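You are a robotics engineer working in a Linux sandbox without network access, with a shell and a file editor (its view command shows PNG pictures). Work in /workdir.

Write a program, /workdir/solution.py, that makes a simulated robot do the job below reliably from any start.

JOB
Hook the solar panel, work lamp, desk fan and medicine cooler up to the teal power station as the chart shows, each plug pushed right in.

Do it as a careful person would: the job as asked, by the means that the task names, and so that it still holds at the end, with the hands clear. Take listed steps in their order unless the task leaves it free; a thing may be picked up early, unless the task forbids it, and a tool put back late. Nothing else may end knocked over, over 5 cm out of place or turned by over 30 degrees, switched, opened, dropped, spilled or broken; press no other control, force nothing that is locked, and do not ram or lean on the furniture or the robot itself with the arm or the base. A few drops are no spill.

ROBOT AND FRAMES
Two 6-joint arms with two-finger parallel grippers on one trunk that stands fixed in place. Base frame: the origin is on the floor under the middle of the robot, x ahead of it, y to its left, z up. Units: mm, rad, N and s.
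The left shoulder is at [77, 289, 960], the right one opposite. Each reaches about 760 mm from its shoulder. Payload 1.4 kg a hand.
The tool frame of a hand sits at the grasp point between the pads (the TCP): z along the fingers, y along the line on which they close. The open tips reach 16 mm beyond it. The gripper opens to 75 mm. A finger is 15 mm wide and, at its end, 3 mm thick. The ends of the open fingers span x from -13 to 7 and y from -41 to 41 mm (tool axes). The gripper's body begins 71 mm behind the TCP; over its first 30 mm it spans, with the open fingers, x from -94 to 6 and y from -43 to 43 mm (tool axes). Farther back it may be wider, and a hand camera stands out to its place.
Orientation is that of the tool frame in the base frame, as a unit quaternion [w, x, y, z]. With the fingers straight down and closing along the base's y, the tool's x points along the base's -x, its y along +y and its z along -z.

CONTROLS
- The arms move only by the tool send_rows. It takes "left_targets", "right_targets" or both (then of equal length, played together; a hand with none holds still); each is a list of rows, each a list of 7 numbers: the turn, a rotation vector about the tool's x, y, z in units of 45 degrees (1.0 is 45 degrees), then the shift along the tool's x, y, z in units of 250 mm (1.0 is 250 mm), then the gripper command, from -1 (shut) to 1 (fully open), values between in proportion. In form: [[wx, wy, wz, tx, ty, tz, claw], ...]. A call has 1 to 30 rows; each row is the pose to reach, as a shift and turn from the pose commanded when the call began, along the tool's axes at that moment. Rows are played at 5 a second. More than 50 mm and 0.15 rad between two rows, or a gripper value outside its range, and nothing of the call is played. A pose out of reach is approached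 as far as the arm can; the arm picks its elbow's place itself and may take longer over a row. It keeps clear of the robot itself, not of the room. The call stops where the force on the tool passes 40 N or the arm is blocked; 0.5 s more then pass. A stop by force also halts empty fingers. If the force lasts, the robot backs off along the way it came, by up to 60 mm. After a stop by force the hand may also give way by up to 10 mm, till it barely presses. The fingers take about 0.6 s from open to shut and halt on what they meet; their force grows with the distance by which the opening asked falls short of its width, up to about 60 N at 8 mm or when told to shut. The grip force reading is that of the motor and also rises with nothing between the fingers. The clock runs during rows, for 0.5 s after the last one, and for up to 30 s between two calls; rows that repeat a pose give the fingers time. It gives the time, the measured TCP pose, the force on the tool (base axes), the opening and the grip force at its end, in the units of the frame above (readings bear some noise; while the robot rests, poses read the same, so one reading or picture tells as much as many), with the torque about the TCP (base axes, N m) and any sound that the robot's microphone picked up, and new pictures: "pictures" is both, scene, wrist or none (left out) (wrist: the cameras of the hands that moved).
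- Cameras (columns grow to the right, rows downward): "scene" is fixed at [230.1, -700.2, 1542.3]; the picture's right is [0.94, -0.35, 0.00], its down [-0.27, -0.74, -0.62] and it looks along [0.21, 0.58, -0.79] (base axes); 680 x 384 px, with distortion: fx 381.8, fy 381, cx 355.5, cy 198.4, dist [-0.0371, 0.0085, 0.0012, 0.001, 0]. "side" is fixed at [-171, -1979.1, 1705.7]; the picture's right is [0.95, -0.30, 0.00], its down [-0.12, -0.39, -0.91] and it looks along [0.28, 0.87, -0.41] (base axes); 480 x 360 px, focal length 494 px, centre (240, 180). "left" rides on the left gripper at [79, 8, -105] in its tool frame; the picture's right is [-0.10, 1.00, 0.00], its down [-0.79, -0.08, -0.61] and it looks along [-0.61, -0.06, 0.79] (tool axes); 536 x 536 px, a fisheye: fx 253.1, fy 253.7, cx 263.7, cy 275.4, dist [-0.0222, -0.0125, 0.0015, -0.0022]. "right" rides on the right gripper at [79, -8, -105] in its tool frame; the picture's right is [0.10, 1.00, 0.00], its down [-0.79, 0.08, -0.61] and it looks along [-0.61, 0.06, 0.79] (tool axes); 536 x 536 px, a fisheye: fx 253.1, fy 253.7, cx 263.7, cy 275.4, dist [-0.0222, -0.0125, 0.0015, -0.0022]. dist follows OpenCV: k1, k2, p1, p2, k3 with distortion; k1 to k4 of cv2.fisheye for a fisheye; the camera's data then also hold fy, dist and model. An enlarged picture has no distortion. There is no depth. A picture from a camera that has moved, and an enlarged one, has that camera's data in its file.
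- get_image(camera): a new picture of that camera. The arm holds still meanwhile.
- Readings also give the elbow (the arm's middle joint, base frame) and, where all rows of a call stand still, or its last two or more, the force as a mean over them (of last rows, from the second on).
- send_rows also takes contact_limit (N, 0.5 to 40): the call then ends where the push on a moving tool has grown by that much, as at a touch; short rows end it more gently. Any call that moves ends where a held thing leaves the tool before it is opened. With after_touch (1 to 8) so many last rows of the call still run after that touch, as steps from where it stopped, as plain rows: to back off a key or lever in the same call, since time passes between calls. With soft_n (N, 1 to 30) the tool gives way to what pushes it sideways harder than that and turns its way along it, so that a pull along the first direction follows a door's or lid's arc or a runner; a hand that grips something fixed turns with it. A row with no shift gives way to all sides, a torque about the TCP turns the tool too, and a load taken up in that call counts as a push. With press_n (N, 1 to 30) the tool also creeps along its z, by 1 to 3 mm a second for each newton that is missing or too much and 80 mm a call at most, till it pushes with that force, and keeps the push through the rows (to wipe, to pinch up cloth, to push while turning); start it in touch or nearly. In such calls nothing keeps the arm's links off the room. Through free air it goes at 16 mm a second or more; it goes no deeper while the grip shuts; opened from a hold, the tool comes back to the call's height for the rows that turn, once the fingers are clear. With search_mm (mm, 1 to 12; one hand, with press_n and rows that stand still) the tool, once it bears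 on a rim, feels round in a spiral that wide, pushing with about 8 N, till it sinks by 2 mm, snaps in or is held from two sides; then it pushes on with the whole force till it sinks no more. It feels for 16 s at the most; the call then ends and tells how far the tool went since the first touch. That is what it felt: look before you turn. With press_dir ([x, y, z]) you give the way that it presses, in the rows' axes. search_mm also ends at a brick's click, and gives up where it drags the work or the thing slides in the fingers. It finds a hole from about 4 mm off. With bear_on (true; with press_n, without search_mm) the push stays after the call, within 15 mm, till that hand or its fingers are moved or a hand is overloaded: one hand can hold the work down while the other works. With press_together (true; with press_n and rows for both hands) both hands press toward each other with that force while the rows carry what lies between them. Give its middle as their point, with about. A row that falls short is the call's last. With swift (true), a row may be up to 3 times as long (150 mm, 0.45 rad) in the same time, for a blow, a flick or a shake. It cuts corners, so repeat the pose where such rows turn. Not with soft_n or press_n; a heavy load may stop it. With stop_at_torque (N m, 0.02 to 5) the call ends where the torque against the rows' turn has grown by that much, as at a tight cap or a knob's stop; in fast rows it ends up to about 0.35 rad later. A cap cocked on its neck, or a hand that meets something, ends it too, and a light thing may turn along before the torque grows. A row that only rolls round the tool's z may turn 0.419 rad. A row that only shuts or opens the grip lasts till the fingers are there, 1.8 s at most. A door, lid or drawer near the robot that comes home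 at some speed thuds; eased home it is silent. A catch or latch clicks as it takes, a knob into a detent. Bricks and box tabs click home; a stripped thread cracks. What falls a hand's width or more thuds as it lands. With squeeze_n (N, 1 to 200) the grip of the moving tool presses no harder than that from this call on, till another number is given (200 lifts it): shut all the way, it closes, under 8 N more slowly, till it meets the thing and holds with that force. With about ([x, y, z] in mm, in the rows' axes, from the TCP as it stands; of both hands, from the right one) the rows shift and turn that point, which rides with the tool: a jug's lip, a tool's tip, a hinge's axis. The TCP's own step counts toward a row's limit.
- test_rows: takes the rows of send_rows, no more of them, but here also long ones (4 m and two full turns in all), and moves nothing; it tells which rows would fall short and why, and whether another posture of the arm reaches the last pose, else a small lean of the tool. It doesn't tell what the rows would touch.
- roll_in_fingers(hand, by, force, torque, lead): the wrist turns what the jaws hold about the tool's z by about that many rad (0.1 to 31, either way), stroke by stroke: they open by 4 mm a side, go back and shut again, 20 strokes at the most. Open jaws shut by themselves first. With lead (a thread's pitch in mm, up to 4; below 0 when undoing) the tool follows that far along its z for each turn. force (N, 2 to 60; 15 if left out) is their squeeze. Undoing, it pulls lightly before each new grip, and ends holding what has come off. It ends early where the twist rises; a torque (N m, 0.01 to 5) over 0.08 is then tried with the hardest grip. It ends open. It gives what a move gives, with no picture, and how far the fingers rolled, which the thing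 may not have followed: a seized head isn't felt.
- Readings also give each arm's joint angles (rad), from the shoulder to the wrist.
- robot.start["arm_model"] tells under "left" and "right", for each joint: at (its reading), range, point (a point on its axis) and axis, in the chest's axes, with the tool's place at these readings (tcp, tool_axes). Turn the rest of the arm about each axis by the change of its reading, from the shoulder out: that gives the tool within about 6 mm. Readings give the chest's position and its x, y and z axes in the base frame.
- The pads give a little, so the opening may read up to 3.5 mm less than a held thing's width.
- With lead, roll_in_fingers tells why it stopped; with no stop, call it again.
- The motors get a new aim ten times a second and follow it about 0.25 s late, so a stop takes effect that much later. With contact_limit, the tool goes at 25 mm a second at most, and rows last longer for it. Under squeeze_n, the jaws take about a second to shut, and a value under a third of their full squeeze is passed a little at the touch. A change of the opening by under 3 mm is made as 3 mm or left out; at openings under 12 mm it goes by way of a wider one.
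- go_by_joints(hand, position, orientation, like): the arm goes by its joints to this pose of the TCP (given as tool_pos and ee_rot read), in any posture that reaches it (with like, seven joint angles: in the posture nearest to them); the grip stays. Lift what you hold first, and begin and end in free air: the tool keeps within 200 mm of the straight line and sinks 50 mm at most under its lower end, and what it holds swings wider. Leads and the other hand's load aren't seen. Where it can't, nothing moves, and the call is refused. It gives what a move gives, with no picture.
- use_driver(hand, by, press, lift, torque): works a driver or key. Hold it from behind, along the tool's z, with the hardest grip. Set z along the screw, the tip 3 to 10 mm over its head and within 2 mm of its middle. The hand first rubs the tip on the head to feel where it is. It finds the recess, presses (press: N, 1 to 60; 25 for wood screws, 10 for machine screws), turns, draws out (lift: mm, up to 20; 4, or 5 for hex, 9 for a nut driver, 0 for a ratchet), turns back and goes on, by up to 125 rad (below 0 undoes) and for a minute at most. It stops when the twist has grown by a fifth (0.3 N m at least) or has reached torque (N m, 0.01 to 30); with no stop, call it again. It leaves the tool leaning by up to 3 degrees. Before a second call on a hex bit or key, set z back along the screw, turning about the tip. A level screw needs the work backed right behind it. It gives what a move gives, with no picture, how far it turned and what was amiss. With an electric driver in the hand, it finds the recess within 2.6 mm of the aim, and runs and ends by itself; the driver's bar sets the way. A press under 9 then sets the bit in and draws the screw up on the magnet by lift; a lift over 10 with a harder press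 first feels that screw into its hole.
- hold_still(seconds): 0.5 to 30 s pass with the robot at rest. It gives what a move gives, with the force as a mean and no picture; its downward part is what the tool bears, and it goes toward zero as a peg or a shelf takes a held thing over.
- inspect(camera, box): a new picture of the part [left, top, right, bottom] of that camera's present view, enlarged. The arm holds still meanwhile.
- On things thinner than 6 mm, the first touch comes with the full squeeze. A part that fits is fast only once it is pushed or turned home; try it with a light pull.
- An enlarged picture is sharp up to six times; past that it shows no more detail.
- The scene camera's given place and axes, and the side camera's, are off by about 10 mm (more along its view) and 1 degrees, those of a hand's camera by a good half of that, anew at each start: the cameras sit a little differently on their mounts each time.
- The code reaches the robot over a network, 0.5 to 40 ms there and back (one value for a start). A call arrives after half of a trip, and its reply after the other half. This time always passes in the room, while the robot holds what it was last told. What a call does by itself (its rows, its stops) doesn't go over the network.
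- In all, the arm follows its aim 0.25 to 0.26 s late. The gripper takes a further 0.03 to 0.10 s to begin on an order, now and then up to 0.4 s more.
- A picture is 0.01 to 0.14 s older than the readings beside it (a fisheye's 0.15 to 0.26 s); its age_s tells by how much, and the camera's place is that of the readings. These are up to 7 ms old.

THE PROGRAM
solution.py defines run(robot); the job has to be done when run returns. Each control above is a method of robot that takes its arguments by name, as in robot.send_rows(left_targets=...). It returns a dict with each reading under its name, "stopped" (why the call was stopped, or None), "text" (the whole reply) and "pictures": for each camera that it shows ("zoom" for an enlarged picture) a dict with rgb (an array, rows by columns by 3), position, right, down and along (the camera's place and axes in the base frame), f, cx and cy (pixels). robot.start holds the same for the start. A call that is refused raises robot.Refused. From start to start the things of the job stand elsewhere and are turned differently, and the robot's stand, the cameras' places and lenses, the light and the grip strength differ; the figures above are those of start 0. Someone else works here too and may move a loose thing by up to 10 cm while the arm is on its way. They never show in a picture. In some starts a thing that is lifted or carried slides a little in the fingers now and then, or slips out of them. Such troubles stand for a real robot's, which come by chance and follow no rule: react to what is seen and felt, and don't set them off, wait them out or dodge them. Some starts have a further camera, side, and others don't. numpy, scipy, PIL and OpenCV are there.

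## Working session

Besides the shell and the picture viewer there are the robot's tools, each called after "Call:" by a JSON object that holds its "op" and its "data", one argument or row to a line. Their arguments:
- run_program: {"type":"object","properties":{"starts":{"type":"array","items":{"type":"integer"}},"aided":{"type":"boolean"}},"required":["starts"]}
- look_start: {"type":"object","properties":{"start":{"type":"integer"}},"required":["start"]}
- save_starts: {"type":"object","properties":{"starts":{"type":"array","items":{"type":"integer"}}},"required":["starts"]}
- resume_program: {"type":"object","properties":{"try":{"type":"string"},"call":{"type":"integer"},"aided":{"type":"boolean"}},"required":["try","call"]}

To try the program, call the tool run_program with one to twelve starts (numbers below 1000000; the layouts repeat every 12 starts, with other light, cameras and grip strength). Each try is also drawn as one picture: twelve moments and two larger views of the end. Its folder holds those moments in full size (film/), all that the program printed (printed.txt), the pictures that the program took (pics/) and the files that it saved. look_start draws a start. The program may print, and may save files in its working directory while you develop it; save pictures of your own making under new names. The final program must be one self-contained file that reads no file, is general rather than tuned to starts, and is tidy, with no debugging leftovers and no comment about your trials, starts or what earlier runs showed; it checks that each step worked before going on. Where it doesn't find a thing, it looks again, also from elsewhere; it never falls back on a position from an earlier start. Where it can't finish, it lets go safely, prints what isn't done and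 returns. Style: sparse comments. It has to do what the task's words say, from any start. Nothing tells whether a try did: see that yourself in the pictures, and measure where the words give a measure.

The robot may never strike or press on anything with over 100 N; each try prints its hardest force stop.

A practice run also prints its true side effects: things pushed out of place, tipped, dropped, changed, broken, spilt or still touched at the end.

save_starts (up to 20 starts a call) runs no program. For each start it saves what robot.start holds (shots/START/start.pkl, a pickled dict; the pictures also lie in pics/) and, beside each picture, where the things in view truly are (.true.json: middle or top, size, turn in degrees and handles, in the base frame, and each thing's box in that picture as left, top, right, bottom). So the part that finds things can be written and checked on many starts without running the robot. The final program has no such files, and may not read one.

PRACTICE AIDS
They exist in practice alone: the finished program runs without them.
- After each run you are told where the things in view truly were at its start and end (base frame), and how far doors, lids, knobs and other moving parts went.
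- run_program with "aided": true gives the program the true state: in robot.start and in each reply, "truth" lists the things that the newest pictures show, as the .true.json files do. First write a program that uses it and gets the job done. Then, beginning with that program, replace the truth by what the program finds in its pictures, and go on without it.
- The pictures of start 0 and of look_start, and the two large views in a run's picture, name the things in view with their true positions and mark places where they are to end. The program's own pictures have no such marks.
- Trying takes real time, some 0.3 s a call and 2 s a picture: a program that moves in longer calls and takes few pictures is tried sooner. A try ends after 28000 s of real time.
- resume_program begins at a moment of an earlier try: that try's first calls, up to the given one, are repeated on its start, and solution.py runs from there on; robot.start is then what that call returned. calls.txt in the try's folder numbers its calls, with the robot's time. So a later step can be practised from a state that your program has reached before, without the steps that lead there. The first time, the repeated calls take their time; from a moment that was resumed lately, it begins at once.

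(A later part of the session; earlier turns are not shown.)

```bash
cd /workdir; cat src/a_geo.py src/b_arm.py
```

```text
"""Hooks four devices up to the power station. Lengths in mm, poses as 4x4 matrices in the base frame."""
import cv2
import numpy as np
from scipy import ndimage, sparse
from scipy.optimize import least_squares, minimize
from scipy.sparse.csgraph import connected_components
from scipy.spatial.transform import Rotation

DEG = np.pi / 180
inv = np.linalg.inv
norm = np.linalg.norm


class Trouble(Exception):
    """A step did not work."""


# ---------------------------------------------------------------- geometry

def turn(vector):
    angle = norm(vector)
    if angle < 1e-12:
        return np.eye(3)
    x, y, z = np.asarray(vector) / angle
    k = np.array([[0, -z, y], [z, 0, -x], [-y, x, 0]])
    return np.eye(3) + np.sin(angle) * k + (1 - np.cos(angle)) * k @ k


def turn_of(matrix):
    return Rotation.from_matrix(matrix[:3, :3]).as_rotvec()


def frame(place=(0, 0, 0), axes=None):
    pose = np.eye(4)
    pose[:3, 3] = place
    if axes is not None:
        pose[:3, :3] = axes
    return pose


def nudge(step):
    return frame(step[:3], turn(step[3:6]))


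def level(place, heading):
    return frame(place, turn([0, 0, heading]))


def heading_of(pose):
    return np.arctan2(-pose[0, 1], pose[1, 1])


def wrap(angle):
    return (angle + np.pi) % (2 * np.pi) - np.pi


def carry(pose, points):
    return np.asarray(points, float) @ pose[:3, :3].T + pose[:3, 3]


def gap_between(goal, pose):
    """Shift and turn, in base axes, from pose to goal."""
    return np.r_[goal[:3, 3] - pose[:3, 3], turn_of(goal[:3, :3] @ pose[:3, :3].T)]


def unit(vectors):
    return vectors / (norm(vectors, axis=-1, keepdims=True) + 1e-12)


def tool_at(place, heading, tilt):
    """Fingers down, then leaned so that they point along the heading by tilt."""
    return level(place, heading) @ frame(axes=turn([0, np.pi - tilt, 0]))


def along(corners, spacing, trim=0.0):
    """Points on a polyline, and its direction at each."""
    points, ways = [], []
    corners = np.asarray(corners, float)
    for a, b in zip(corners, corners[1:]):
        length = norm(b - a)
        for s in np.linspace(trim, length - trim, max(2, int((length - 2 * trim) / spacing) + 1)):
            points.append(a + (b - a) * s / length)
            ways.append((b - a) / length)
    return np.array(points), np.array(ways)


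# ---------------------------------------------------------------- pictures

def lookup(image, pixels):
    pixels = np.asarray(pixels, np.float32)
    flat = pixels.reshape(-1, 2)
    table = np.pad(flat, ((0, -len(flat) % 1024), (0, 0))).reshape(-1, 1024, 2)
    values = cv2.remap(image, table, None, cv2.INTER_LINEAR, borderMode=cv2.BORDER_REPLICATE)
    return values.reshape((-1,) + image.shape[2:])[:len(flat)].reshape(pixels.shape[:-1] + image.shape[2:])


def blur(image, sigma):
    return cv2.GaussianBlur(image, (0, 0), sigma)


def stated_pose(picture):
    axes = np.array([picture["right"], picture["down"], picture["along"]]).T
    return frame(picture["position"], Rotation.from_matrix(axes).as_matrix())


class View:
    """A picture from a hand camera, with its lens and its place."""

    def __init__(self, picture, pose):
        self.rgb = np.asarray(picture["rgb"], np.float32)
        self.grey = self.rgb.mean(2)
        self.focal = np.array([picture["f"], picture.get("fy", picture["f"])])
        self.centre = np.array([picture["cx"], picture["cy"]]) - 0.5
        self.bend = np.r_[1, picture["dist"]][::-1] if picture.get("model") == "fisheye" else None
        self.pose = pose
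        self.clear = np.ones(self.grey.shape, np.float32)

    def pixels(self, points, pose=None):
        local = carry(inv(self.pose if pose is None else pose), points)
        if self.bend is None:
            scale = 1 / np.maximum(local[..., 2], 1e-3)
        else:
            radius = np.hypot(local[..., 0], local[..., 1]) + 1e-9
            angle = np.minimum(np.arctan2(radius, local[..., 2]), 1.5)
            scale = angle * np.polyval(self.bend, angle ** 2) / radius
        return self.centre + self.focal * local[..., :2] * scale[..., None]

    def rays(self, pixels):
        """Unit vectors in the camera's axes."""
        flat = (np.asarray(pixels, float) - self.centre) / self.focal
        radius = norm(flat, axis=-1, keepdims=True) + 1e-12
        angle = np.arctan(radius)
        if self.bend is not None:
            for _ in range(10):
                angle = np.minimum(radius / np.polyval(self.bend, angle ** 2), 1.4)
        return np.concatenate([flat / radius * np.sin(angle), np.cos(angle)], -1)

    def shows(self, pixels):
        size = np.array(self.grey.shape[::-1])
        return np.all((pixels > 1) & (pixels < size - 2), -1) & (lookup(self.clear, pixels) > 0.5)


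def normals_of(pixels, ahead):
    return unit(ahead - pixels)[..., ::-1] * [1, -1]


def find_edges(image, pixels, normals, reach, sign=0):
    """How far along each normal the nearest strong edge lies, and its strength."""
    steps = np.arange(-reach - 1, reach + 1.01, 0.5)
    profile = lookup(image, pixels[:, None] + steps[:, None] * normals[:, None])
    slope = profile[:, 2:] - profile[:, :-2]
    if slope.ndim == 3:
        slope = norm(slope, axis=2)
    else:
        slope = np.maximum(slope * sign, 0) if sign else np.abs(slope)
    steps = steps[1:-1]
    best = (slope * np.exp(-0.7 * (steps / reach) ** 2))[:, 1:-1].argmax(1) + 1
    a, b, c = (slope[np.arange(len(best)), best + k] for k in (-1, 0, 1))
    fine = np.clip((a - c) / np.minimum(a - 2 * b + c, -1e-6) / 2, -1, 1)
    return steps[best] + 0.5 * fine, b




def peak_of(scores):
    """Where a table of scores is highest, between its entries."""
    top = np.array(np.unravel_index(scores.argmax(), scores.shape))
    padded, fine = np.pad(scores, 1, "reflect"), []
    for step in np.eye(scores.ndim, dtype=int):
        a, b, c = (padded[tuple(top + 1 + k * step)] for k in (-1, 0, 1))
        fine.append((a - c) / min(a - 2 * b + c, -1e-9) / 2)
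    return top + fine
# ---------------------------------------------------------------- arms

JOINTS = [0, 1, 3, 4, 5, 6]
LINK_KG = [1.3, 0.9, 0.46, 0.35, 0.8]
SAG = np.array([0.03, 0.03, 0.03, 0.28, 0.33, 0.3]) * DEG  # per N m
BACKLASH = 0.15 * DEG
STIFFNESS = np.array([80, 80, 80, 10, 10, 10.0])  # N m per rad
FRICTION = np.array([4, 12, 10, 8, 8, 6.5]) / 1000  # rad by which a moving joint trails its command
OPEN = 75.0
FINGER = [[(7, 0, 15), (7, 3, 15), (-9, 0, 15), (-9, 3, 15), (8, 7, -15), (8, 0, -15), (-34, 0, -15)],
          [(8, 7, -15), (8, 0, -15), (-34, 0, -15), (8, 23, -50), (8, 23, -68), (8, 0, -68), (-57, 0, -36),
           (-57, 23, -56)],
          [(-57, 0, -36), (-57, 23, -56), (-70, 0, -45), (-95, 0, -55), (-95, 10, -60)]]


class Arm:
    """One arm. Its aim and readings are the motors' view; pose and goals are where the hand truly is."""

    def __init__(self, robot, side):
        self.robot, self.side = robot, side
        self.sign = 1 if side == "left" else -1
        start = robot.start
        model = start["arm_model"][side]
        chest = np.array(start["chest position"], float)
        self.home = np.array(model["at"])[JOINTS]
        self.limits = np.array(model["range"])[JOINTS]
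        self.pivots = np.array(model["point"])[JOINTS] + chest
        self.axes = unit(np.array(model["axis"])[JOINTS])
        self.home_pose = frame(model["tcp"] + chest, Rotation.from_matrix(np.array(model["tool_axes"]).T).as_matrix())
        self.stated_mount = inv(self.home_pose) @ stated_pose(start["pictures"][side])
        self.mount = self.stated_mount.copy()
        self.lens = View(start["pictures"][side], None)
        self.offsets = np.zeros(6)
        self.shift = np.zeros(3)
        self.load = np.zeros(6)
        self.way = np.ones(6)
        self.lag = {1: FRICTION.copy(), -1: -FRICTION}
        self.joints = self.home.copy()
        self.base_link = self.home[0]
        self.aim = self.home_pose.copy()
        self.opening = OPEN
        self.reply = start

    def chain(self, joints):
        """The tool's pose, and a point on and the direction of each joint's axis."""
        axes, place = np.eye(3), np.zeros(3)
        pivots, ways = [], []
        for pivot, axis, angle in zip(self.pivots, self.axes, joints - self.home):
            pivots.append(axes @ pivot + place)
            ways.append(axes @ axis)
            axes = axes @ turn(axis * angle)
            place = pivots[-1] - axes @ pivot
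        return frame(place, axes) @ self.home_pose, np.array(pivots), np.array(ways)

    def forward(self, joints):
        return self.chain(joints)[0]

    def jacobian(self, joints, point):
        _, pivots, ways = self.chain(joints)
        return np.vstack([np.cross(ways, point - pivots).T, ways.T])

    def solve(self, goal, joints=None):
        if joints is None:
            out = goal[:2, 3] - self.pivots[0, :2]
            bearing = np.arctan2(out[1], out[0])
            joints = np.array([-self.sign * bearing, 0.6, 1.6, 0.6, 1.57, -self.sign * (bearing - heading_of(goal))])
        weight = np.r_[1, 1, 1, 200, 200, 200]
        for _ in range(30):
            pose, pivots, ways = self.chain(joints)
            miss = gap_between(goal, pose) * weight
            if norm(miss) < 0.005:
                break
            slopes = np.vstack([np.cross(ways, pose[:3, 3] - pivots).T, 200 * ways.T])
            step = np.linalg.solve(slopes.T @ slopes + 10 * np.eye(6), slopes.T @ miss)
            joints = joints + step * min(1, 0.4 / (np.abs(step).max() + 1e-12))
        return joints

    def room(self, goal, force=(0, 0, 0)):
        """How far (rad) the motors' aims are from their ends at this pose; below 0 it is out of reach."""
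        goal = frame(-self.shift) @ goal
        joints = self.solve(goal)
        if norm(self.forward(joints)[:3, 3] - goal[:3, 3]) > 0.5:
            return -1.0
        wound = self.jacobian(joints, goal[:3, 3])[:3].T @ force / 1000 / STIFFNESS
        joints = joints - self.offsets + [0 * wound, wound]
        return min(np.min(joints - self.limits[:, 0]), np.min(self.limits[:, 1] - joints), joints[:, 2].min() - 0.4)

    def droop(self, joints):
        """How far the links lie from the motors' readings."""
        pose, pivots, ways = self.chain(joints + self.offsets)
        centres = np.vstack([(pivots[1:4] + pivots[2:5]) / 2, pivots[5], carry(pose, [-44, 0, -110])])
        weights = np.outer(LINK_KG, [0, 0, -9.81e-3])
        torque = np.array([0] + [np.cross(centres[i - 1:] - pivots[i], weights[i - 1:]).sum(0) @ ways[i]
                                 for i in range(1, 6)]) - self.load
        return self.offsets + SAG * torque + BACKLASH * np.tanh(torque / 0.1)

    def link_angles(self):
        angles = self.joints + self.droop(self.joints)
        angles[0] += self.base_link - self.joints[0]
        return angles

    def motor_angles(self, goal):
        links = self.solve(frame(-self.shift) @ goal)
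        return links - self.droop(links - self.offsets)

    @property
    def pose(self):
        return frame(self.shift) @ self.forward(self.link_angles())

    @property
    def gap(self):
        return self.reply[self.side + "_finger_gap"]

    @property
    def force(self):
        return np.array(self.reply.get(self.side + "_mean force", self.reply[self.side + "_ft_force"]))

    def read(self, axes=None):
        """Blend the readings into joint angles; a picture's axes are the finest of them."""
        angles = np.array(self.reply[self.side + "_joint angles"])[JOINTS]
        noise = np.r_[[0.1] * 3, [1e-3 if axes is None else 3e-4] * 3]
        if axes is None:
            axes = Rotation.from_quat(np.roll(self.reply[self.side + "_ee_rot"], -1)).as_matrix()
        pose = frame(self.reply[self.side + "_tool_pos"], axes)
        slopes = self.jacobian(angles, pose[:3, 3]) / noise[:, None]
        miss = gap_between(pose, self.forward(angles)) / noise
        self.joints = angles + np.linalg.solve(slopes.T @ slopes + np.eye(6) / 6e-4 ** 2, slopes.T @ miss)
        self.base_link = np.clip(self.base_link, self.joints[0] - BACKLASH, self.joints[0] + BACKLASH)

    def play(self, aims, **options):
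        """Send the motors through these poses. Returns why the arm was stopped, or None."""
        while aims:
            batch, aims = aims[:30], aims[30:]
            steps = [inv(self.aim) @ aim for aim in batch]
            claw = 2 * self.opening / OPEN - 1
            rows = [np.r_[turn_of(s) / (45 * DEG), s[:3, 3] / 250, claw].tolist() for s in steps]
            self.reply = self.robot.send_rows(**{self.side + "_targets": rows}, **options)
            self.read()
            if self.reply["stopped"]:
                self.aim = self.forward(self.joints)
                return self.reply["stopped"]
            self.aim = batch[-1]
        return None

    def wait(self, rows):
        return self.play([self.aim] * rows)

    def go(self, *goals, step=30.0, settle=0, **options):
        """Move through free air."""
        self.load = np.zeros(6)
        for attempt in range(3):
            aims = [self.aim]
            for goal in goals:
                aims += between(aims[-1], self.forward(self.motor_angles(goal)), step / (1 + attempt))
            stop = self.play(aims[1:] + aims[-1:] * settle, **options)
            if not stop:
                return
            here = self.pose[:3, 3]
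            ends = [goal[:3, 3] for goal in goals]
            detours = [norm(here - a) + norm(here - b) - norm(a - b) for a, b in zip([aims[0][:3, 3]] + ends, ends)]
            goals = goals[int(np.argmin(detours)):]
        raise Trouble(f"the {self.side} arm was {stop}")

    def land(self, goal, back, rows=8, free=True):
        """Come to goal from goal + back, each joint running one way so that its friction can be allowed for."""
        self.load = np.zeros(6)
        end = self.motor_angles(goal)
        path = [self.motor_angles(frame(np.multiply(back, s)) @ goal) - end for s in np.linspace(1, 0, rows + 1)]
        self.way = np.where(np.abs(path[0]) > 0.003, np.sign(path[0]), self.way)
        run_up = self.way * np.maximum(0.01 + 2 * FRICTION - self.way * path[0], 0)
        lag = np.where(self.way < 0, self.lag[1], self.lag[-1])
        aims = between(self.aim, self.forward(end + path[0] + run_up), 15)
        aims += [self.forward(end + path[k] + run_up * (1 - k / rows) ** 2 + lag) for k in range(1, rows + 1)]
        stop = self.play(aims)
        if stop:
            raise Trouble(f"the {self.side} arm was {stop}")
        if free:
            for sign, known in self.lag.items():
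                seen = np.clip(end + lag - self.joints, sign * FRICTION - 0.015, sign * FRICTION + 0.015)
                known[self.way == -sign] = seen[self.way == -sign]

    def press(self, goal, point, force):
        """Wind the joints' springs up so that the hand, at goal, bears on a point with this force."""
        self.load = self.jacobian(self.link_angles(), point - self.shift)[:3].T @ force / 1000
        aim = self.forward(self.motor_angles(goal) + self.load / STIFFNESS)
        return self.play(between(self.aim, aim, 10) + [aim] * 2)

    def grip(self, opening):
        self.opening = opening
        self.wait(4)

    def view_of(self, picture):
        self.read(stated_pose(picture)[:3, :3] @ self.stated_mount[:3, :3].T)
        view = View(picture, self.pose @ self.mount)
        view.links = self.link_angles()
        self.hide_hand(view, self.gap)
        return view

    def look(self):
        return self.view_of(self.robot.get_image(camera=self.side)["pictures"][self.side])

    def zoom(self, point, size):
        """An enlarged picture, size mm wide, round a point."""
        camera, last = self.pose @ self.mount, min(self.lens.grey.shape) - 1
        half = np.clip(self.lens.focal[0] * size / 2 / norm(point - camera[:3, 3]), 20, 150)
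        middle = np.clip(self.lens.pixels(point, camera), half, last - half)
        box = [int(round(v)) for v in np.r_[middle - half, middle + half]]
        return self.view_of(self.robot.inspect(camera=self.side, box=box)["pictures"]["zoom"])

    def hide_hand(self, view, gap):
        view.clear[:] = 1
        if view.bend is not None:
            view.clear[:] = 0
            cv2.circle(view.clear, tuple(int(v) for v in view.centre), int(0.487 * len(view.clear)), 1, -1)
        parts = finger_parts(gap)
        parts.append([(x, y, z) for y in np.linspace(-60, 60, 7) for x, z in ((10, -62), (10, -96), (-94, -55))])
        parts.append([(-20, y, z) for y in (-34, 34) for z in (-90, -170)])
        for part in parts:
            outline = np.clip(view.pixels(part, self.mount), -9000, 9000).astype(np.int32)
            cv2.fillConvexPoly(view.clear, cv2.convexHull(outline), 0)


def finger_parts(gap):
    return [(np.array(part) + [0, gap / 2, 0]) * [1, side, 1] for part in FINGER for side in (1, -1)]


def hand_points(gap):
    corners = [(6, -43), (6, 43), (-80, 43), (-94, 20), (-94, -20), (-80, -43), (6, -43)]
    body = [along([(x, y, z) for x, y in corners], 15)[0] for z in (-71, -100, -150, -200)]
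    camera = np.mgrid[64:95:30, -23:24:46, -120:-89:30].reshape(3, -1).T
    return np.vstack([along(part, 10)[0] for part in finger_parts(gap)] + body + [camera])


def between(first, last, step):
    """Poses from first (left out) to last; the heading never swings round the back."""
    headings = heading_of(first), heading_of(last)
    leans = [turn([0, 0, -h]) @ pose[:3, :3] for h, pose in zip(headings, (first, last))]
    swing, lean, shift = headings[1] - headings[0], turn_of(leans[1] @ leans[0].T), last[:3, 3] - first[:3, 3]
    count = int(np.ceil(max(norm(shift), 280 * np.hypot(swing, norm(lean)), 1e-3) / step))
    return [level(first[:3, 3] + shift * s, headings[0] + swing * s) @ frame(axes=turn(lean * s) @ leans[0])
            for s in np.arange(1, count + 1) / count]
```

```bash
cd /workdir; cat src/c_calib.py src/d_plugs.py
```

```text
# ---------------------------------------------------------------- self-calibration

MAT_Z = 742.0  # the calibration ties the frame to the mat at this height
CORD_Z = MAT_Z + 2.5
# The left hand's round of looks (x, y, z, heading, tilt); the right hand's is its mirror image.
TOUR = [(345, 10, 940, -5, 0), (345, 180, 930, 0, -5), (345, 340, 930, 0, 0), (370, 360, 860, -20, 35),
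        (380, 230, 850, 0, 38), (375, 100, 850, 15, 35), (365, -20, 860, -25, 32), (330, 40, 850, -75, 25),
        (330, 240, 840, -65, 25), (340, 260, 835, -5, 12), (340, 330, 850, 55, 25), (400, 260, 1010, 10, 15)]
FINGER_OUTLINE = np.array([[7.6, 60.25, -54.2], [7.4, 43.8, -15], [6.55, 39.5, 13.1], [5.1, 37.5, 14.1],
                           [-7.9, 37.5, 13.8], [-38.2, 37.5, -31.9]])
RAIL_FINGER_ROOT = [7.7, 57.05, -47.75]
MOUNT_SPREAD = np.r_[[9.0] * 3, [0.6 * DEG] * 3]


def skew(v):
    out = np.zeros(v.shape + (3,))
    out[..., 2, 1], out[..., 0, 2], out[..., 1, 0] = v[..., 0], v[..., 1], v[..., 2]
    return out - np.swapaxes(out, -1, -2)


def fit_fingers(arm, views):
    """Place the camera on the hand by the fingers, the only sharp thing in the mean of many pictures."""
    points, ways = [], []
    for side, outline in ((-arm.sign, FINGER_OUTLINE), (arm.sign, np.vstack([RAIL_FINGER_ROOT, FINGER_OUTLINE[1:]]))):
        for a, b, count, trim in zip(outline, outline[1:], (20, 12, 3, 4, 14), (0.06, 0.1, 0.35, 0.3, 0.08)):
            points.append((a + (b - a) * np.linspace(trim, 1 - trim, count)[:, None]) * [1, side, 1])
            ways.append(np.tile(unit(b - a) * [side, 1, side], (count, 1)))
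    points, ways = np.vstack(points), np.vstack(ways)
    lens, mean = views[0], np.mean([view.grey for view in views], 0)

    def outline_at(step):
        mount = arm.stated_mount @ nudge(step)
        pixels = lens.pixels(points, mount)
        return pixels, normals_of(pixels, lens.pixels(points + ways, mount))

    def contrast(step):
        pixels, normals = outline_at(step)
        return np.tanh((lookup(soft, pixels - 2.5 * normals) - lookup(soft, pixels + 2.5 * normals)) / 25).sum()

    soft, sharp = blur(mean, 1.5), blur(mean, 0.7)
    grid = np.mgrid[-20:21:2, -20:21:2, -33:34:3].reshape(3, -1).T
    step = max((np.r_[shift, 0.0, 0, 0] for shift in grid), key=contrast)
    for reach in (5, 3, 2):
        pixels, normals = outline_at(step)
        offsets, strength = find_edges(sharp, pixels, normals, reach, -1)
        edges, trust = pixels + normals * offsets[:, None], np.clip(strength / 10, 0, 1) / 0.6
        fit = least_squares(lambda x: np.r_[((outline_at(x)[0] - edges) * normals).sum(1) * trust, x / MOUNT_SPREAD],
                            step, loss="soft_l1", x_scale=MOUNT_SPREAD)
        step = fit.x
    if np.mean((np.abs(offsets) < 1) & (strength > 4)) < 0.5:
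        raise Trouble(f"the {arm.side} fingers were not found in their camera")
    arm.mount = arm.stated_mount @ nudge(step)
    return fit.jac.T @ fit.jac


def match_features(views):
    """All features' rays and picture numbers, and the pairs of features that look alike."""
    sift = cv2.SIFT_create(contrastThreshold=0.012, enable_precise_upscale=True)
    rays, codes = [], []
    for view in views:
        mask = cv2.erode(view.clear, np.ones((11, 11))).astype(np.uint8)
        keys, code = sift.detectAndCompute(view.grey.astype(np.uint8), mask)
        small = np.array([key.size < 12 for key in keys])
        rays.append(view.rays(np.array([key.pt for key in keys])[small]))
        codes.append(np.sqrt(code / code.sum(1, keepdims=True))[small])
    first = np.cumsum([0] + [len(r) for r in rays])
    pairs = []
    for i in range(len(views)):
        for j in range(i):
            likeness = codes[i] @ codes[j].T
            best = likeness.argmax(1)
            second, top = np.partition(likeness, -2, axis=1)[:, -2:].T
            sure = np.nonzero((1 - top < 0.55 * (1 - second)) & (likeness.argmax(0)[best] == np.arange(len(best))))[0]
            pairs.append(np.c_[sure + first[i], best[sure] + first[j]])
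    return np.vstack(rays), np.repeat(np.arange(len(views)), np.diff(first)), np.vstack(pairs)


def intersect(origins, ways, owner):
    """For each owner, the point nearest to its rays."""
    across = np.eye(3) - ways[:, :, None] * ways[:, None, :]
    left, right = np.zeros((owner.max() + 1, 3, 3)), np.zeros((owner.max() + 1, 3))
    np.add.at(left, owner, across + 2e-4 * np.eye(3))
    np.add.at(right, owner, np.einsum("nij,nj->ni", across, origins) + 2e-4 * (origins + 400 * ways))
    return np.linalg.solve(left, right[..., None])[..., 0]


class Bundle:
    """Finds the joint offsets and camera mounts under which the pictures agree with each other."""

    def __init__(self, arms, shots, mount_information):
        self.arms, self.shots = arms, shots
        self.x = np.zeros(30 + 6 * len(shots))  # per arm: joints, mount, shift; per picture: the joints' play
        blocks = []
        for arm, information in zip(arms, mount_information):
            at_tool = np.c_[arm.jacobian(arm.home, arm.home_pose[:3, 3])[:3], np.zeros((3, 6)), np.eye(3)] / 6
            own = sparse.block_diag([np.eye(6) / (3 * DEG) ** 2, information, np.eye(3) / 40 ** 2]).toarray()
            blocks.append(own + at_tool.T @ at_tool)
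        play = np.diag(1 / (np.array([0.08, 0.03, 0.03, 0.07, 0.07, 0.1]) * DEG) ** 2)
        self.prior = sparse.block_diag(blocks + [play] * len(shots)).toarray()

    def cameras(self):
        """Each picture's pose, and how these change with the unknowns."""
        poses, slopes = [], np.zeros((6 * len(self.shots), len(self.x)))
        for i, (arm, view) in enumerate(self.shots):
            a, s, rows = 15 * self.arms.index(arm), 30 + 6 * i, slopes[6 * i:6 * i + 6]
            links = view.links + self.x[a:a + 6] + self.x[s:s + 6]
            pose = arm.forward(links) @ arm.mount @ nudge(self.x[a + 6:a + 12])
            rows[:, a:a + 6] = rows[:, s:s + 6] = arm.jacobian(links, pose[:3, 3])
            rows[:3, a + 6:a + 9] = rows[3:, a + 9:a + 12] = pose[:3, :3]
            rows[:3, a + 12:a + 15] = np.eye(3)
            poses.append(frame(self.x[a + 12:a + 15]) @ pose)
        return np.array(poses), slopes

    def adjust(self, rays, shot, track, scales):
        """Robust Gauss-Newton steps with the points eliminated. Returns each ray's miss in rad."""
        points, count, rows = None, track.max() + 1, np.arange(len(rays) + 1)
        for scale in scales:
            poses, slopes = self.cameras()
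            origins, ways = poses[shot, :3, 3], np.einsum("nij,nj->ni", poses[shot, :3, :3], rays)
            if points is None:
                points = intersect(origins, ways, track)
            distance = np.maximum(norm(points[track] - origins, axis=1), 20)
            toward = unit(points[track] - origins)
            misses = norm(toward - ways, axis=1)
            weight = (1 / np.hypot(scale, misses))[:, None, None]
            by_point = (np.eye(3) - toward[:, :, None] * toward[:, None, :]) / distance[:, None, None] * weight
            by_pose = np.concatenate([-by_point, skew(ways) * weight], 2)
            residual = ((toward - ways) * weight[:, 0]).ravel()
            blocks = np.zeros((count, 3, 3))
            np.add.at(blocks, track, by_point.transpose(0, 2, 1) @ by_point)
            blocks += np.eye(3) * (1e-5 * np.trace(blocks, axis1=1, axis2=2) + 1e-9)[:, None, None]
            spread = sparse.bsr_matrix((inv(blocks), np.arange(count), np.arange(count + 1)))
            a = sparse.bsr_matrix((by_pose, shot, rows), shape=(3 * len(rays), 6 * len(poses)))
            b = sparse.bsr_matrix((by_point, track, rows), shape=(3 * len(rays), 3 * count))
            mixed, pull = (a.T @ b).tocsr(), b.T @ residual
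            normal = slopes.T @ (a.T @ a - mixed @ spread @ mixed.T).toarray() @ slopes + self.prior
            step = -np.linalg.solve(normal, slopes.T @ (a.T @ residual - mixed @ (spread @ pull)) + self.prior @ self.x)
            self.x += step
            moves = -(spread @ (pull + mixed.T @ (slopes @ step))).reshape(-1, 3)
            points += unit(moves) * np.minimum(norm(moves, axis=1, keepdims=True), 100)
        return misses


def height_of_leads(views):
    """The height at which the pictures from above lie on each other best."""
    def agreement(z):
        grid = np.mgrid[280:470:1.5, -500:400:1.5, z:z + 1].transpose(1, 2, 3, 0)[:, :, 0]
        layers = []
        for view in views:
            pixels = view.pixels(grid)
            grey = np.log(lookup(view.rgb, pixels).max(2) + 10)
            steep = unit(view.pose[:3, 3] - grid)[..., 2] > 0.65
            layers.append((blur(grey, 1) - blur(grey, 3)) * view.shows(pixels) * steep)
        return np.sum(np.sum(layers, 0) ** 2) - np.sum(np.square(layers))

    views = [view for view in views if view.pose[2, 2] < -0.7]
    z = CORD_Z
    for step, count in ((4.0, 5), (1.5, 2)):
        heights = z + step * np.arange(-count, count + 1)
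        scores = [agreement(height) for height in heights]
        k = int(np.argmax(scores[1:-1]))
        curve = np.polyfit(heights[k:k + 3] - z, scores[k:k + 3], 2)
        z -= curve[1] / curve[0] / 2
    return z


def calibrate(arms, shots):
    """Correct both arms from the pictures of the tour, and give these their true places."""
    information = [fit_fingers(arm, [view for owner, view in shots if owner is arm]) for arm in arms]
    for arm, view in shots:
        arm.hide_hand(view, OPEN)
    rays, shot, pairs = match_features([view for _, view in shots])
    bundle = Bundle(arms, shots, information)
    used = pairs.ravel()
    misses = bundle.adjust(rays[used], shot[used], np.arange(len(used)) // 2, np.geomspace(0.04, 0.001, 14))
    pairs = pairs[misses.reshape(-1, 2).max(1) < 0.002]
    links = sparse.coo_matrix((np.ones(len(pairs)), pairs.T), shape=(len(rays),) * 2)
    used = np.unique(pairs)
    track = np.unique(connected_components(links, directed=False)[1][used], return_inverse=True)[1]
    misses = bundle.adjust(rays[used], shot[used], track, np.geomspace(0.003, 0.001, 7))
    if np.sum(misses < 0.002) < 30 * len(shots):
        raise Trouble("the hand cameras' pictures do not agree")
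    for (_, view), pose in zip(shots, bundle.cameras()[0]):
        view.pose = pose
    rise = frame([0, 0, CORD_Z - height_of_leads([view for _, view in shots])])
    for _, view in shots:
        view.pose = rise @ view.pose
    for arm, found in zip(arms, bundle.x[:30].reshape(2, 15)):
        arm.offsets, arm.mount, arm.shift = found[:6], arm.mount @ nudge(found[6:12]), carry(rise, found[12:])
    log('calib', len(pairs), np.median(misses) * 253, rise[2, 3], [(a.offsets / DEG, a.mount[:3, 3], a.shift) for a in arms])


def park(arm):
    arm.go(tool_at((330, arm.sign * 380, 990), arm.sign * 10 * DEG, 10 * DEG))


def tour(arm):
    shots = []
    for x, y, z, heading, tilt in TOUR:
        arm.go(tool_at((x, arm.sign * y, z), arm.sign * heading * DEG, tilt * DEG), settle=3)
        shots.append((arm, arm.look()))
    park(arm)
    return shots


# ---------------------------------------------------------------- plugs

BODY = 28.0  # a plug's frame is at the front of its body, x toward the tip
KINDS = {"round": (13.0, 13.0, 9.5), "slim": (13.0, 11.0, 6.5), "wide": (17.0, 11.0, 9.0)}  # width, height, tip
TINTS = {"yellow": [0.5, 0.5, -1], "red": [1, -1, 0], "blue": [-1, 0, 1], "white": [0, 0, 1]}
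AREA = np.array([[200, -700], [620, 600]])


def balanced(rgb, where=None):
    """Colours scaled so that the usual one, the mat's or the table's, is grey."""
    sample = (rgb.reshape(-1, 3) if where is None else rgb[where])[::7] + 5
    return rgb / np.median(sample / sample.mean(1, keepdims=True), 0).astype(np.float32)


def colour_maps(rgb):
    """How much each pixel of a top view (1 mm a pixel) looks like each lead, 0 to 1."""
    r, g, b = rgb.transpose(2, 0, 1)
    top, low = rgb.max(2) + 15, rgb.min(2)
    light = np.log(blur(low, 0.7) + 15)
    ground = cv2.morphologyEx(light, cv2.MORPH_OPEN, cv2.getStructuringElement(cv2.MORPH_ELLIPSE, (29, 29)))
    grey = np.clip((low + 15) / top * 7 - 4.2, 0, 1)
    maps = {"yellow": ((np.minimum(r, g) - b) / top - 0.15) / 0.25,
            "red": ((r - np.maximum(g, b) - np.maximum(g - b, 0)) / top - 0.1) / 0.25,
            "blue": ((b - (r + g) / 2) / top - 0.12) / 0.22,
            "white": (light - ground - 0.12) / 0.45}
    maps = {name: np.clip(value, 0, 1) for name, value in maps.items()}
    maps["white"] *= grey
    return maps


def body_of(kind):
    width, height, _ = KINDS[kind]
    angles = (np.arange(20) + 0.5) * 18 * DEG
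    ways = np.c_[np.cos(angles), np.sin(angles)]
    radius, bevel = (6.2, 0.3) if kind == "round" else (1.5, 0.9)
    core = 0 if kind == "round" else np.sign(ways) * [width / 2 - radius, height / 2 - radius]
    rings = ((0, bevel), (-bevel, 0), (bevel - BODY, 0), (-BODY, bevel))
    return np.vstack([np.c_[np.full(20, x), core + ways * (radius - less)] for x, less in rings])


def lying(kind, middle, heading):
    return level([middle[0], middle[1], MAT_Z + KINDS[kind][1] / 2], heading) @ frame([BODY / 2, 0, 0])


class Plug:
    def __init__(self, colour, kind, pose, score=0.0):
        self.colour, self.kind, self.pose, self.score = colour, kind, pose, score

    @property
    def middle(self):
        return carry(self.pose, [-BODY / 2, 0, 0])

    def fitted(self, view, spread, hand=None):
        """This plug moved till its outline lies on the picture's. spread: along, front y, rear y, front z, rear z."""
        spread, body = np.array(spread, float), body_of(self.kind)
        scale = view.focal[0] / carry(inv(view.pose), self.middle)[2]
        tint = blur(view.rgb @ np.float32(TINTS[self.colour]), max(0.2 * scale, 0.7))
        contrast = 0.3 * max(np.percentile(lookup(tint, view.pixels(carry(self.pose, body * 0.7))), 85), 25)
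        clear = view.clear if hand is None else self.clear_in_hand(view, hand)

        def pose_at(x):
            return self.pose @ frame([x[0], x[1], x[3]], turn(np.array([0, x[4] - x[3], x[1] - x[2]]) / BODY))

        def edges(x, reach):
            hull = cv2.convexHull(view.pixels(carry(pose_at(x), body)).astype(np.float32))[:, 0]
            hull = np.vstack([hull, hull[:1]])
            run = np.r_[0, np.cumsum(norm(np.diff(hull, axis=0), axis=1))]
            ring = np.array([np.interp(np.linspace(0, run[-1], 161), run, side) for side in hull.T]).T
            points, out = (ring[1:] + ring[:-1]) / 2, normals_of(ring[:-1], ring[1:]) * reach * scale
            inner, outer = lookup(tint, [points - out, points + out])
            return np.tanh(np.maximum(inner - outer, 0) / contrast), lookup(clear, points) * run[-1] / scale / 160

        def cost(u, reach):
            strength, length = edges(u * spread, reach)
            return 0.25 * u @ u - (strength - 0.25) @ length

        wide = [i for i in range(5) if spread[i] > 1.5]
        grid = np.zeros((9 ** len(wide), 5))
        grid[:, wide] = np.array(np.meshgrid(*[np.linspace(-1.6, 1.6, 9)] * len(wide))).reshape(len(wide), len(grid)).T
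        u = min(grid, key=lambda u: cost(u, 1.2))
        for reach in (1.0, 0.5):
            simplex = u + np.vstack([np.zeros(5), np.diag(np.minimum(reach / spread, 1))])
            u = minimize(cost, u, (reach,), "Nelder-Mead", options=dict(initial_simplex=simplex, maxfev=200)).x
        strength, length = edges(u * spread, 0.8)
        return Plug(self.colour, self.kind, pose_at(u * spread), strength @ length / max(length.sum(), 20))

    def clear_in_hand(self, view, hand):
        """The camera sits beside the gap, so one finger hides the front of a held plug."""
        side = np.sign(carry(inv(hand), view.pose[:3, 3])[1])
        inner = KINDS[self.kind][0] / 2 - 1.2
        finger = [(6, side * y, z) for y in (inner, inner + 9) for z in (-25, 8)]
        clear = np.ones_like(view.clear)
        return cv2.fillConvexPoly(clear, cv2.convexHull(view.pixels(carry(hand, finger)).astype(np.int32)), 0)


class TopView:
    """The table from straight above, 1 mm a pixel: rows are x, columns y."""

    def __init__(self, views, area=AREA):
        self.corner = np.array(area[0], int)
        (x0, y0), (x1, y1) = np.array(area, int)
        self.grid = np.mgrid[x0:x1, y0:y1, MAT_Z + 5:MAT_Z + 6].transpose(1, 2, 3, 0)[:, :, 0]
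        total, weights = 0, 1e-30
        for view in views:
            pixels = view.pixels(self.grid)
            steep = unit(view.pose[:3, 3] - self.grid)[..., 2] * view.shows(pixels)
            weight = (steep * (steep > 0.5))[..., None] ** 30
            total, weights = total + weight * balanced(lookup(view.rgb, pixels), steep > 0.7), weights + weight
        self.seen = weights[..., 0] > 1e-20
        nearest = ndimage.distance_transform_edt(~self.seen, return_distances=False, return_indices=True)
        self.rgb = (total / weights).astype(np.float32)[tuple(nearest)]
        self.maps = {name: value * self.seen for name, value in colour_maps(self.rgb).items()}

    def at(self, image, points):
        return lookup(image, (np.asarray(points)[..., :2] - self.corner)[..., ::-1])

    def plugs(self, colour, allowed=True):
        """The places that look most like a plug of this colour, best first."""
        image = self.maps[colour]
        spots = self.grid[::2, ::2][((blur(image, 4) > 0.3) & allowed)[::2, ::2]]
        if not len(spots):
            return []
        headings = np.arange(-180, 180, 10) * DEG
        turns = np.array([turn([0, 0, heading])[:2, :2] for heading in headings], np.float32)

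        def mean(xs, ys):
            offsets = np.array([(x, y) for x in xs for y in ys], np.float32) @ turns.transpose(0, 2, 1)
            return self.at(image, spots[:, None, None, :2] + offsets).mean(2)

        length = range(-12, 13, 4)
        flanks = np.minimum(mean(length, [-5]), mean(length, [5]))
        ends = np.minimum(mean([-12, -8], [-4, 0, 4]), mean([8, 12], [-4, 0, 4]))
        ground = mean(length, [-13, 13]) + mean([-21], [-8, 8]) / 2 + mean([19, 27], [-5, 0, 5]) / 2
        scores = 0.55 * flanks + 0.3 * ends + 0.15 * mean([-17, -22, -27, -32], [0]) - 0.4 * ground
        best, found = scores.max(1), []
        kind = "round" if colour in ("yellow", "red") else "slim"
        while len(found) < 4 and best.max() > 0.25:
            i = best.argmax()
            found.append(Plug(colour, kind, lying(kind, spots[i], headings[scores[i].argmax()]), best[i]))
            best[norm((carry(inv(found[-1].pose), spots)[:, :2] + [BODY / 2, 0]) / [28, 12], axis=1) < 1] = 0
        return found
```

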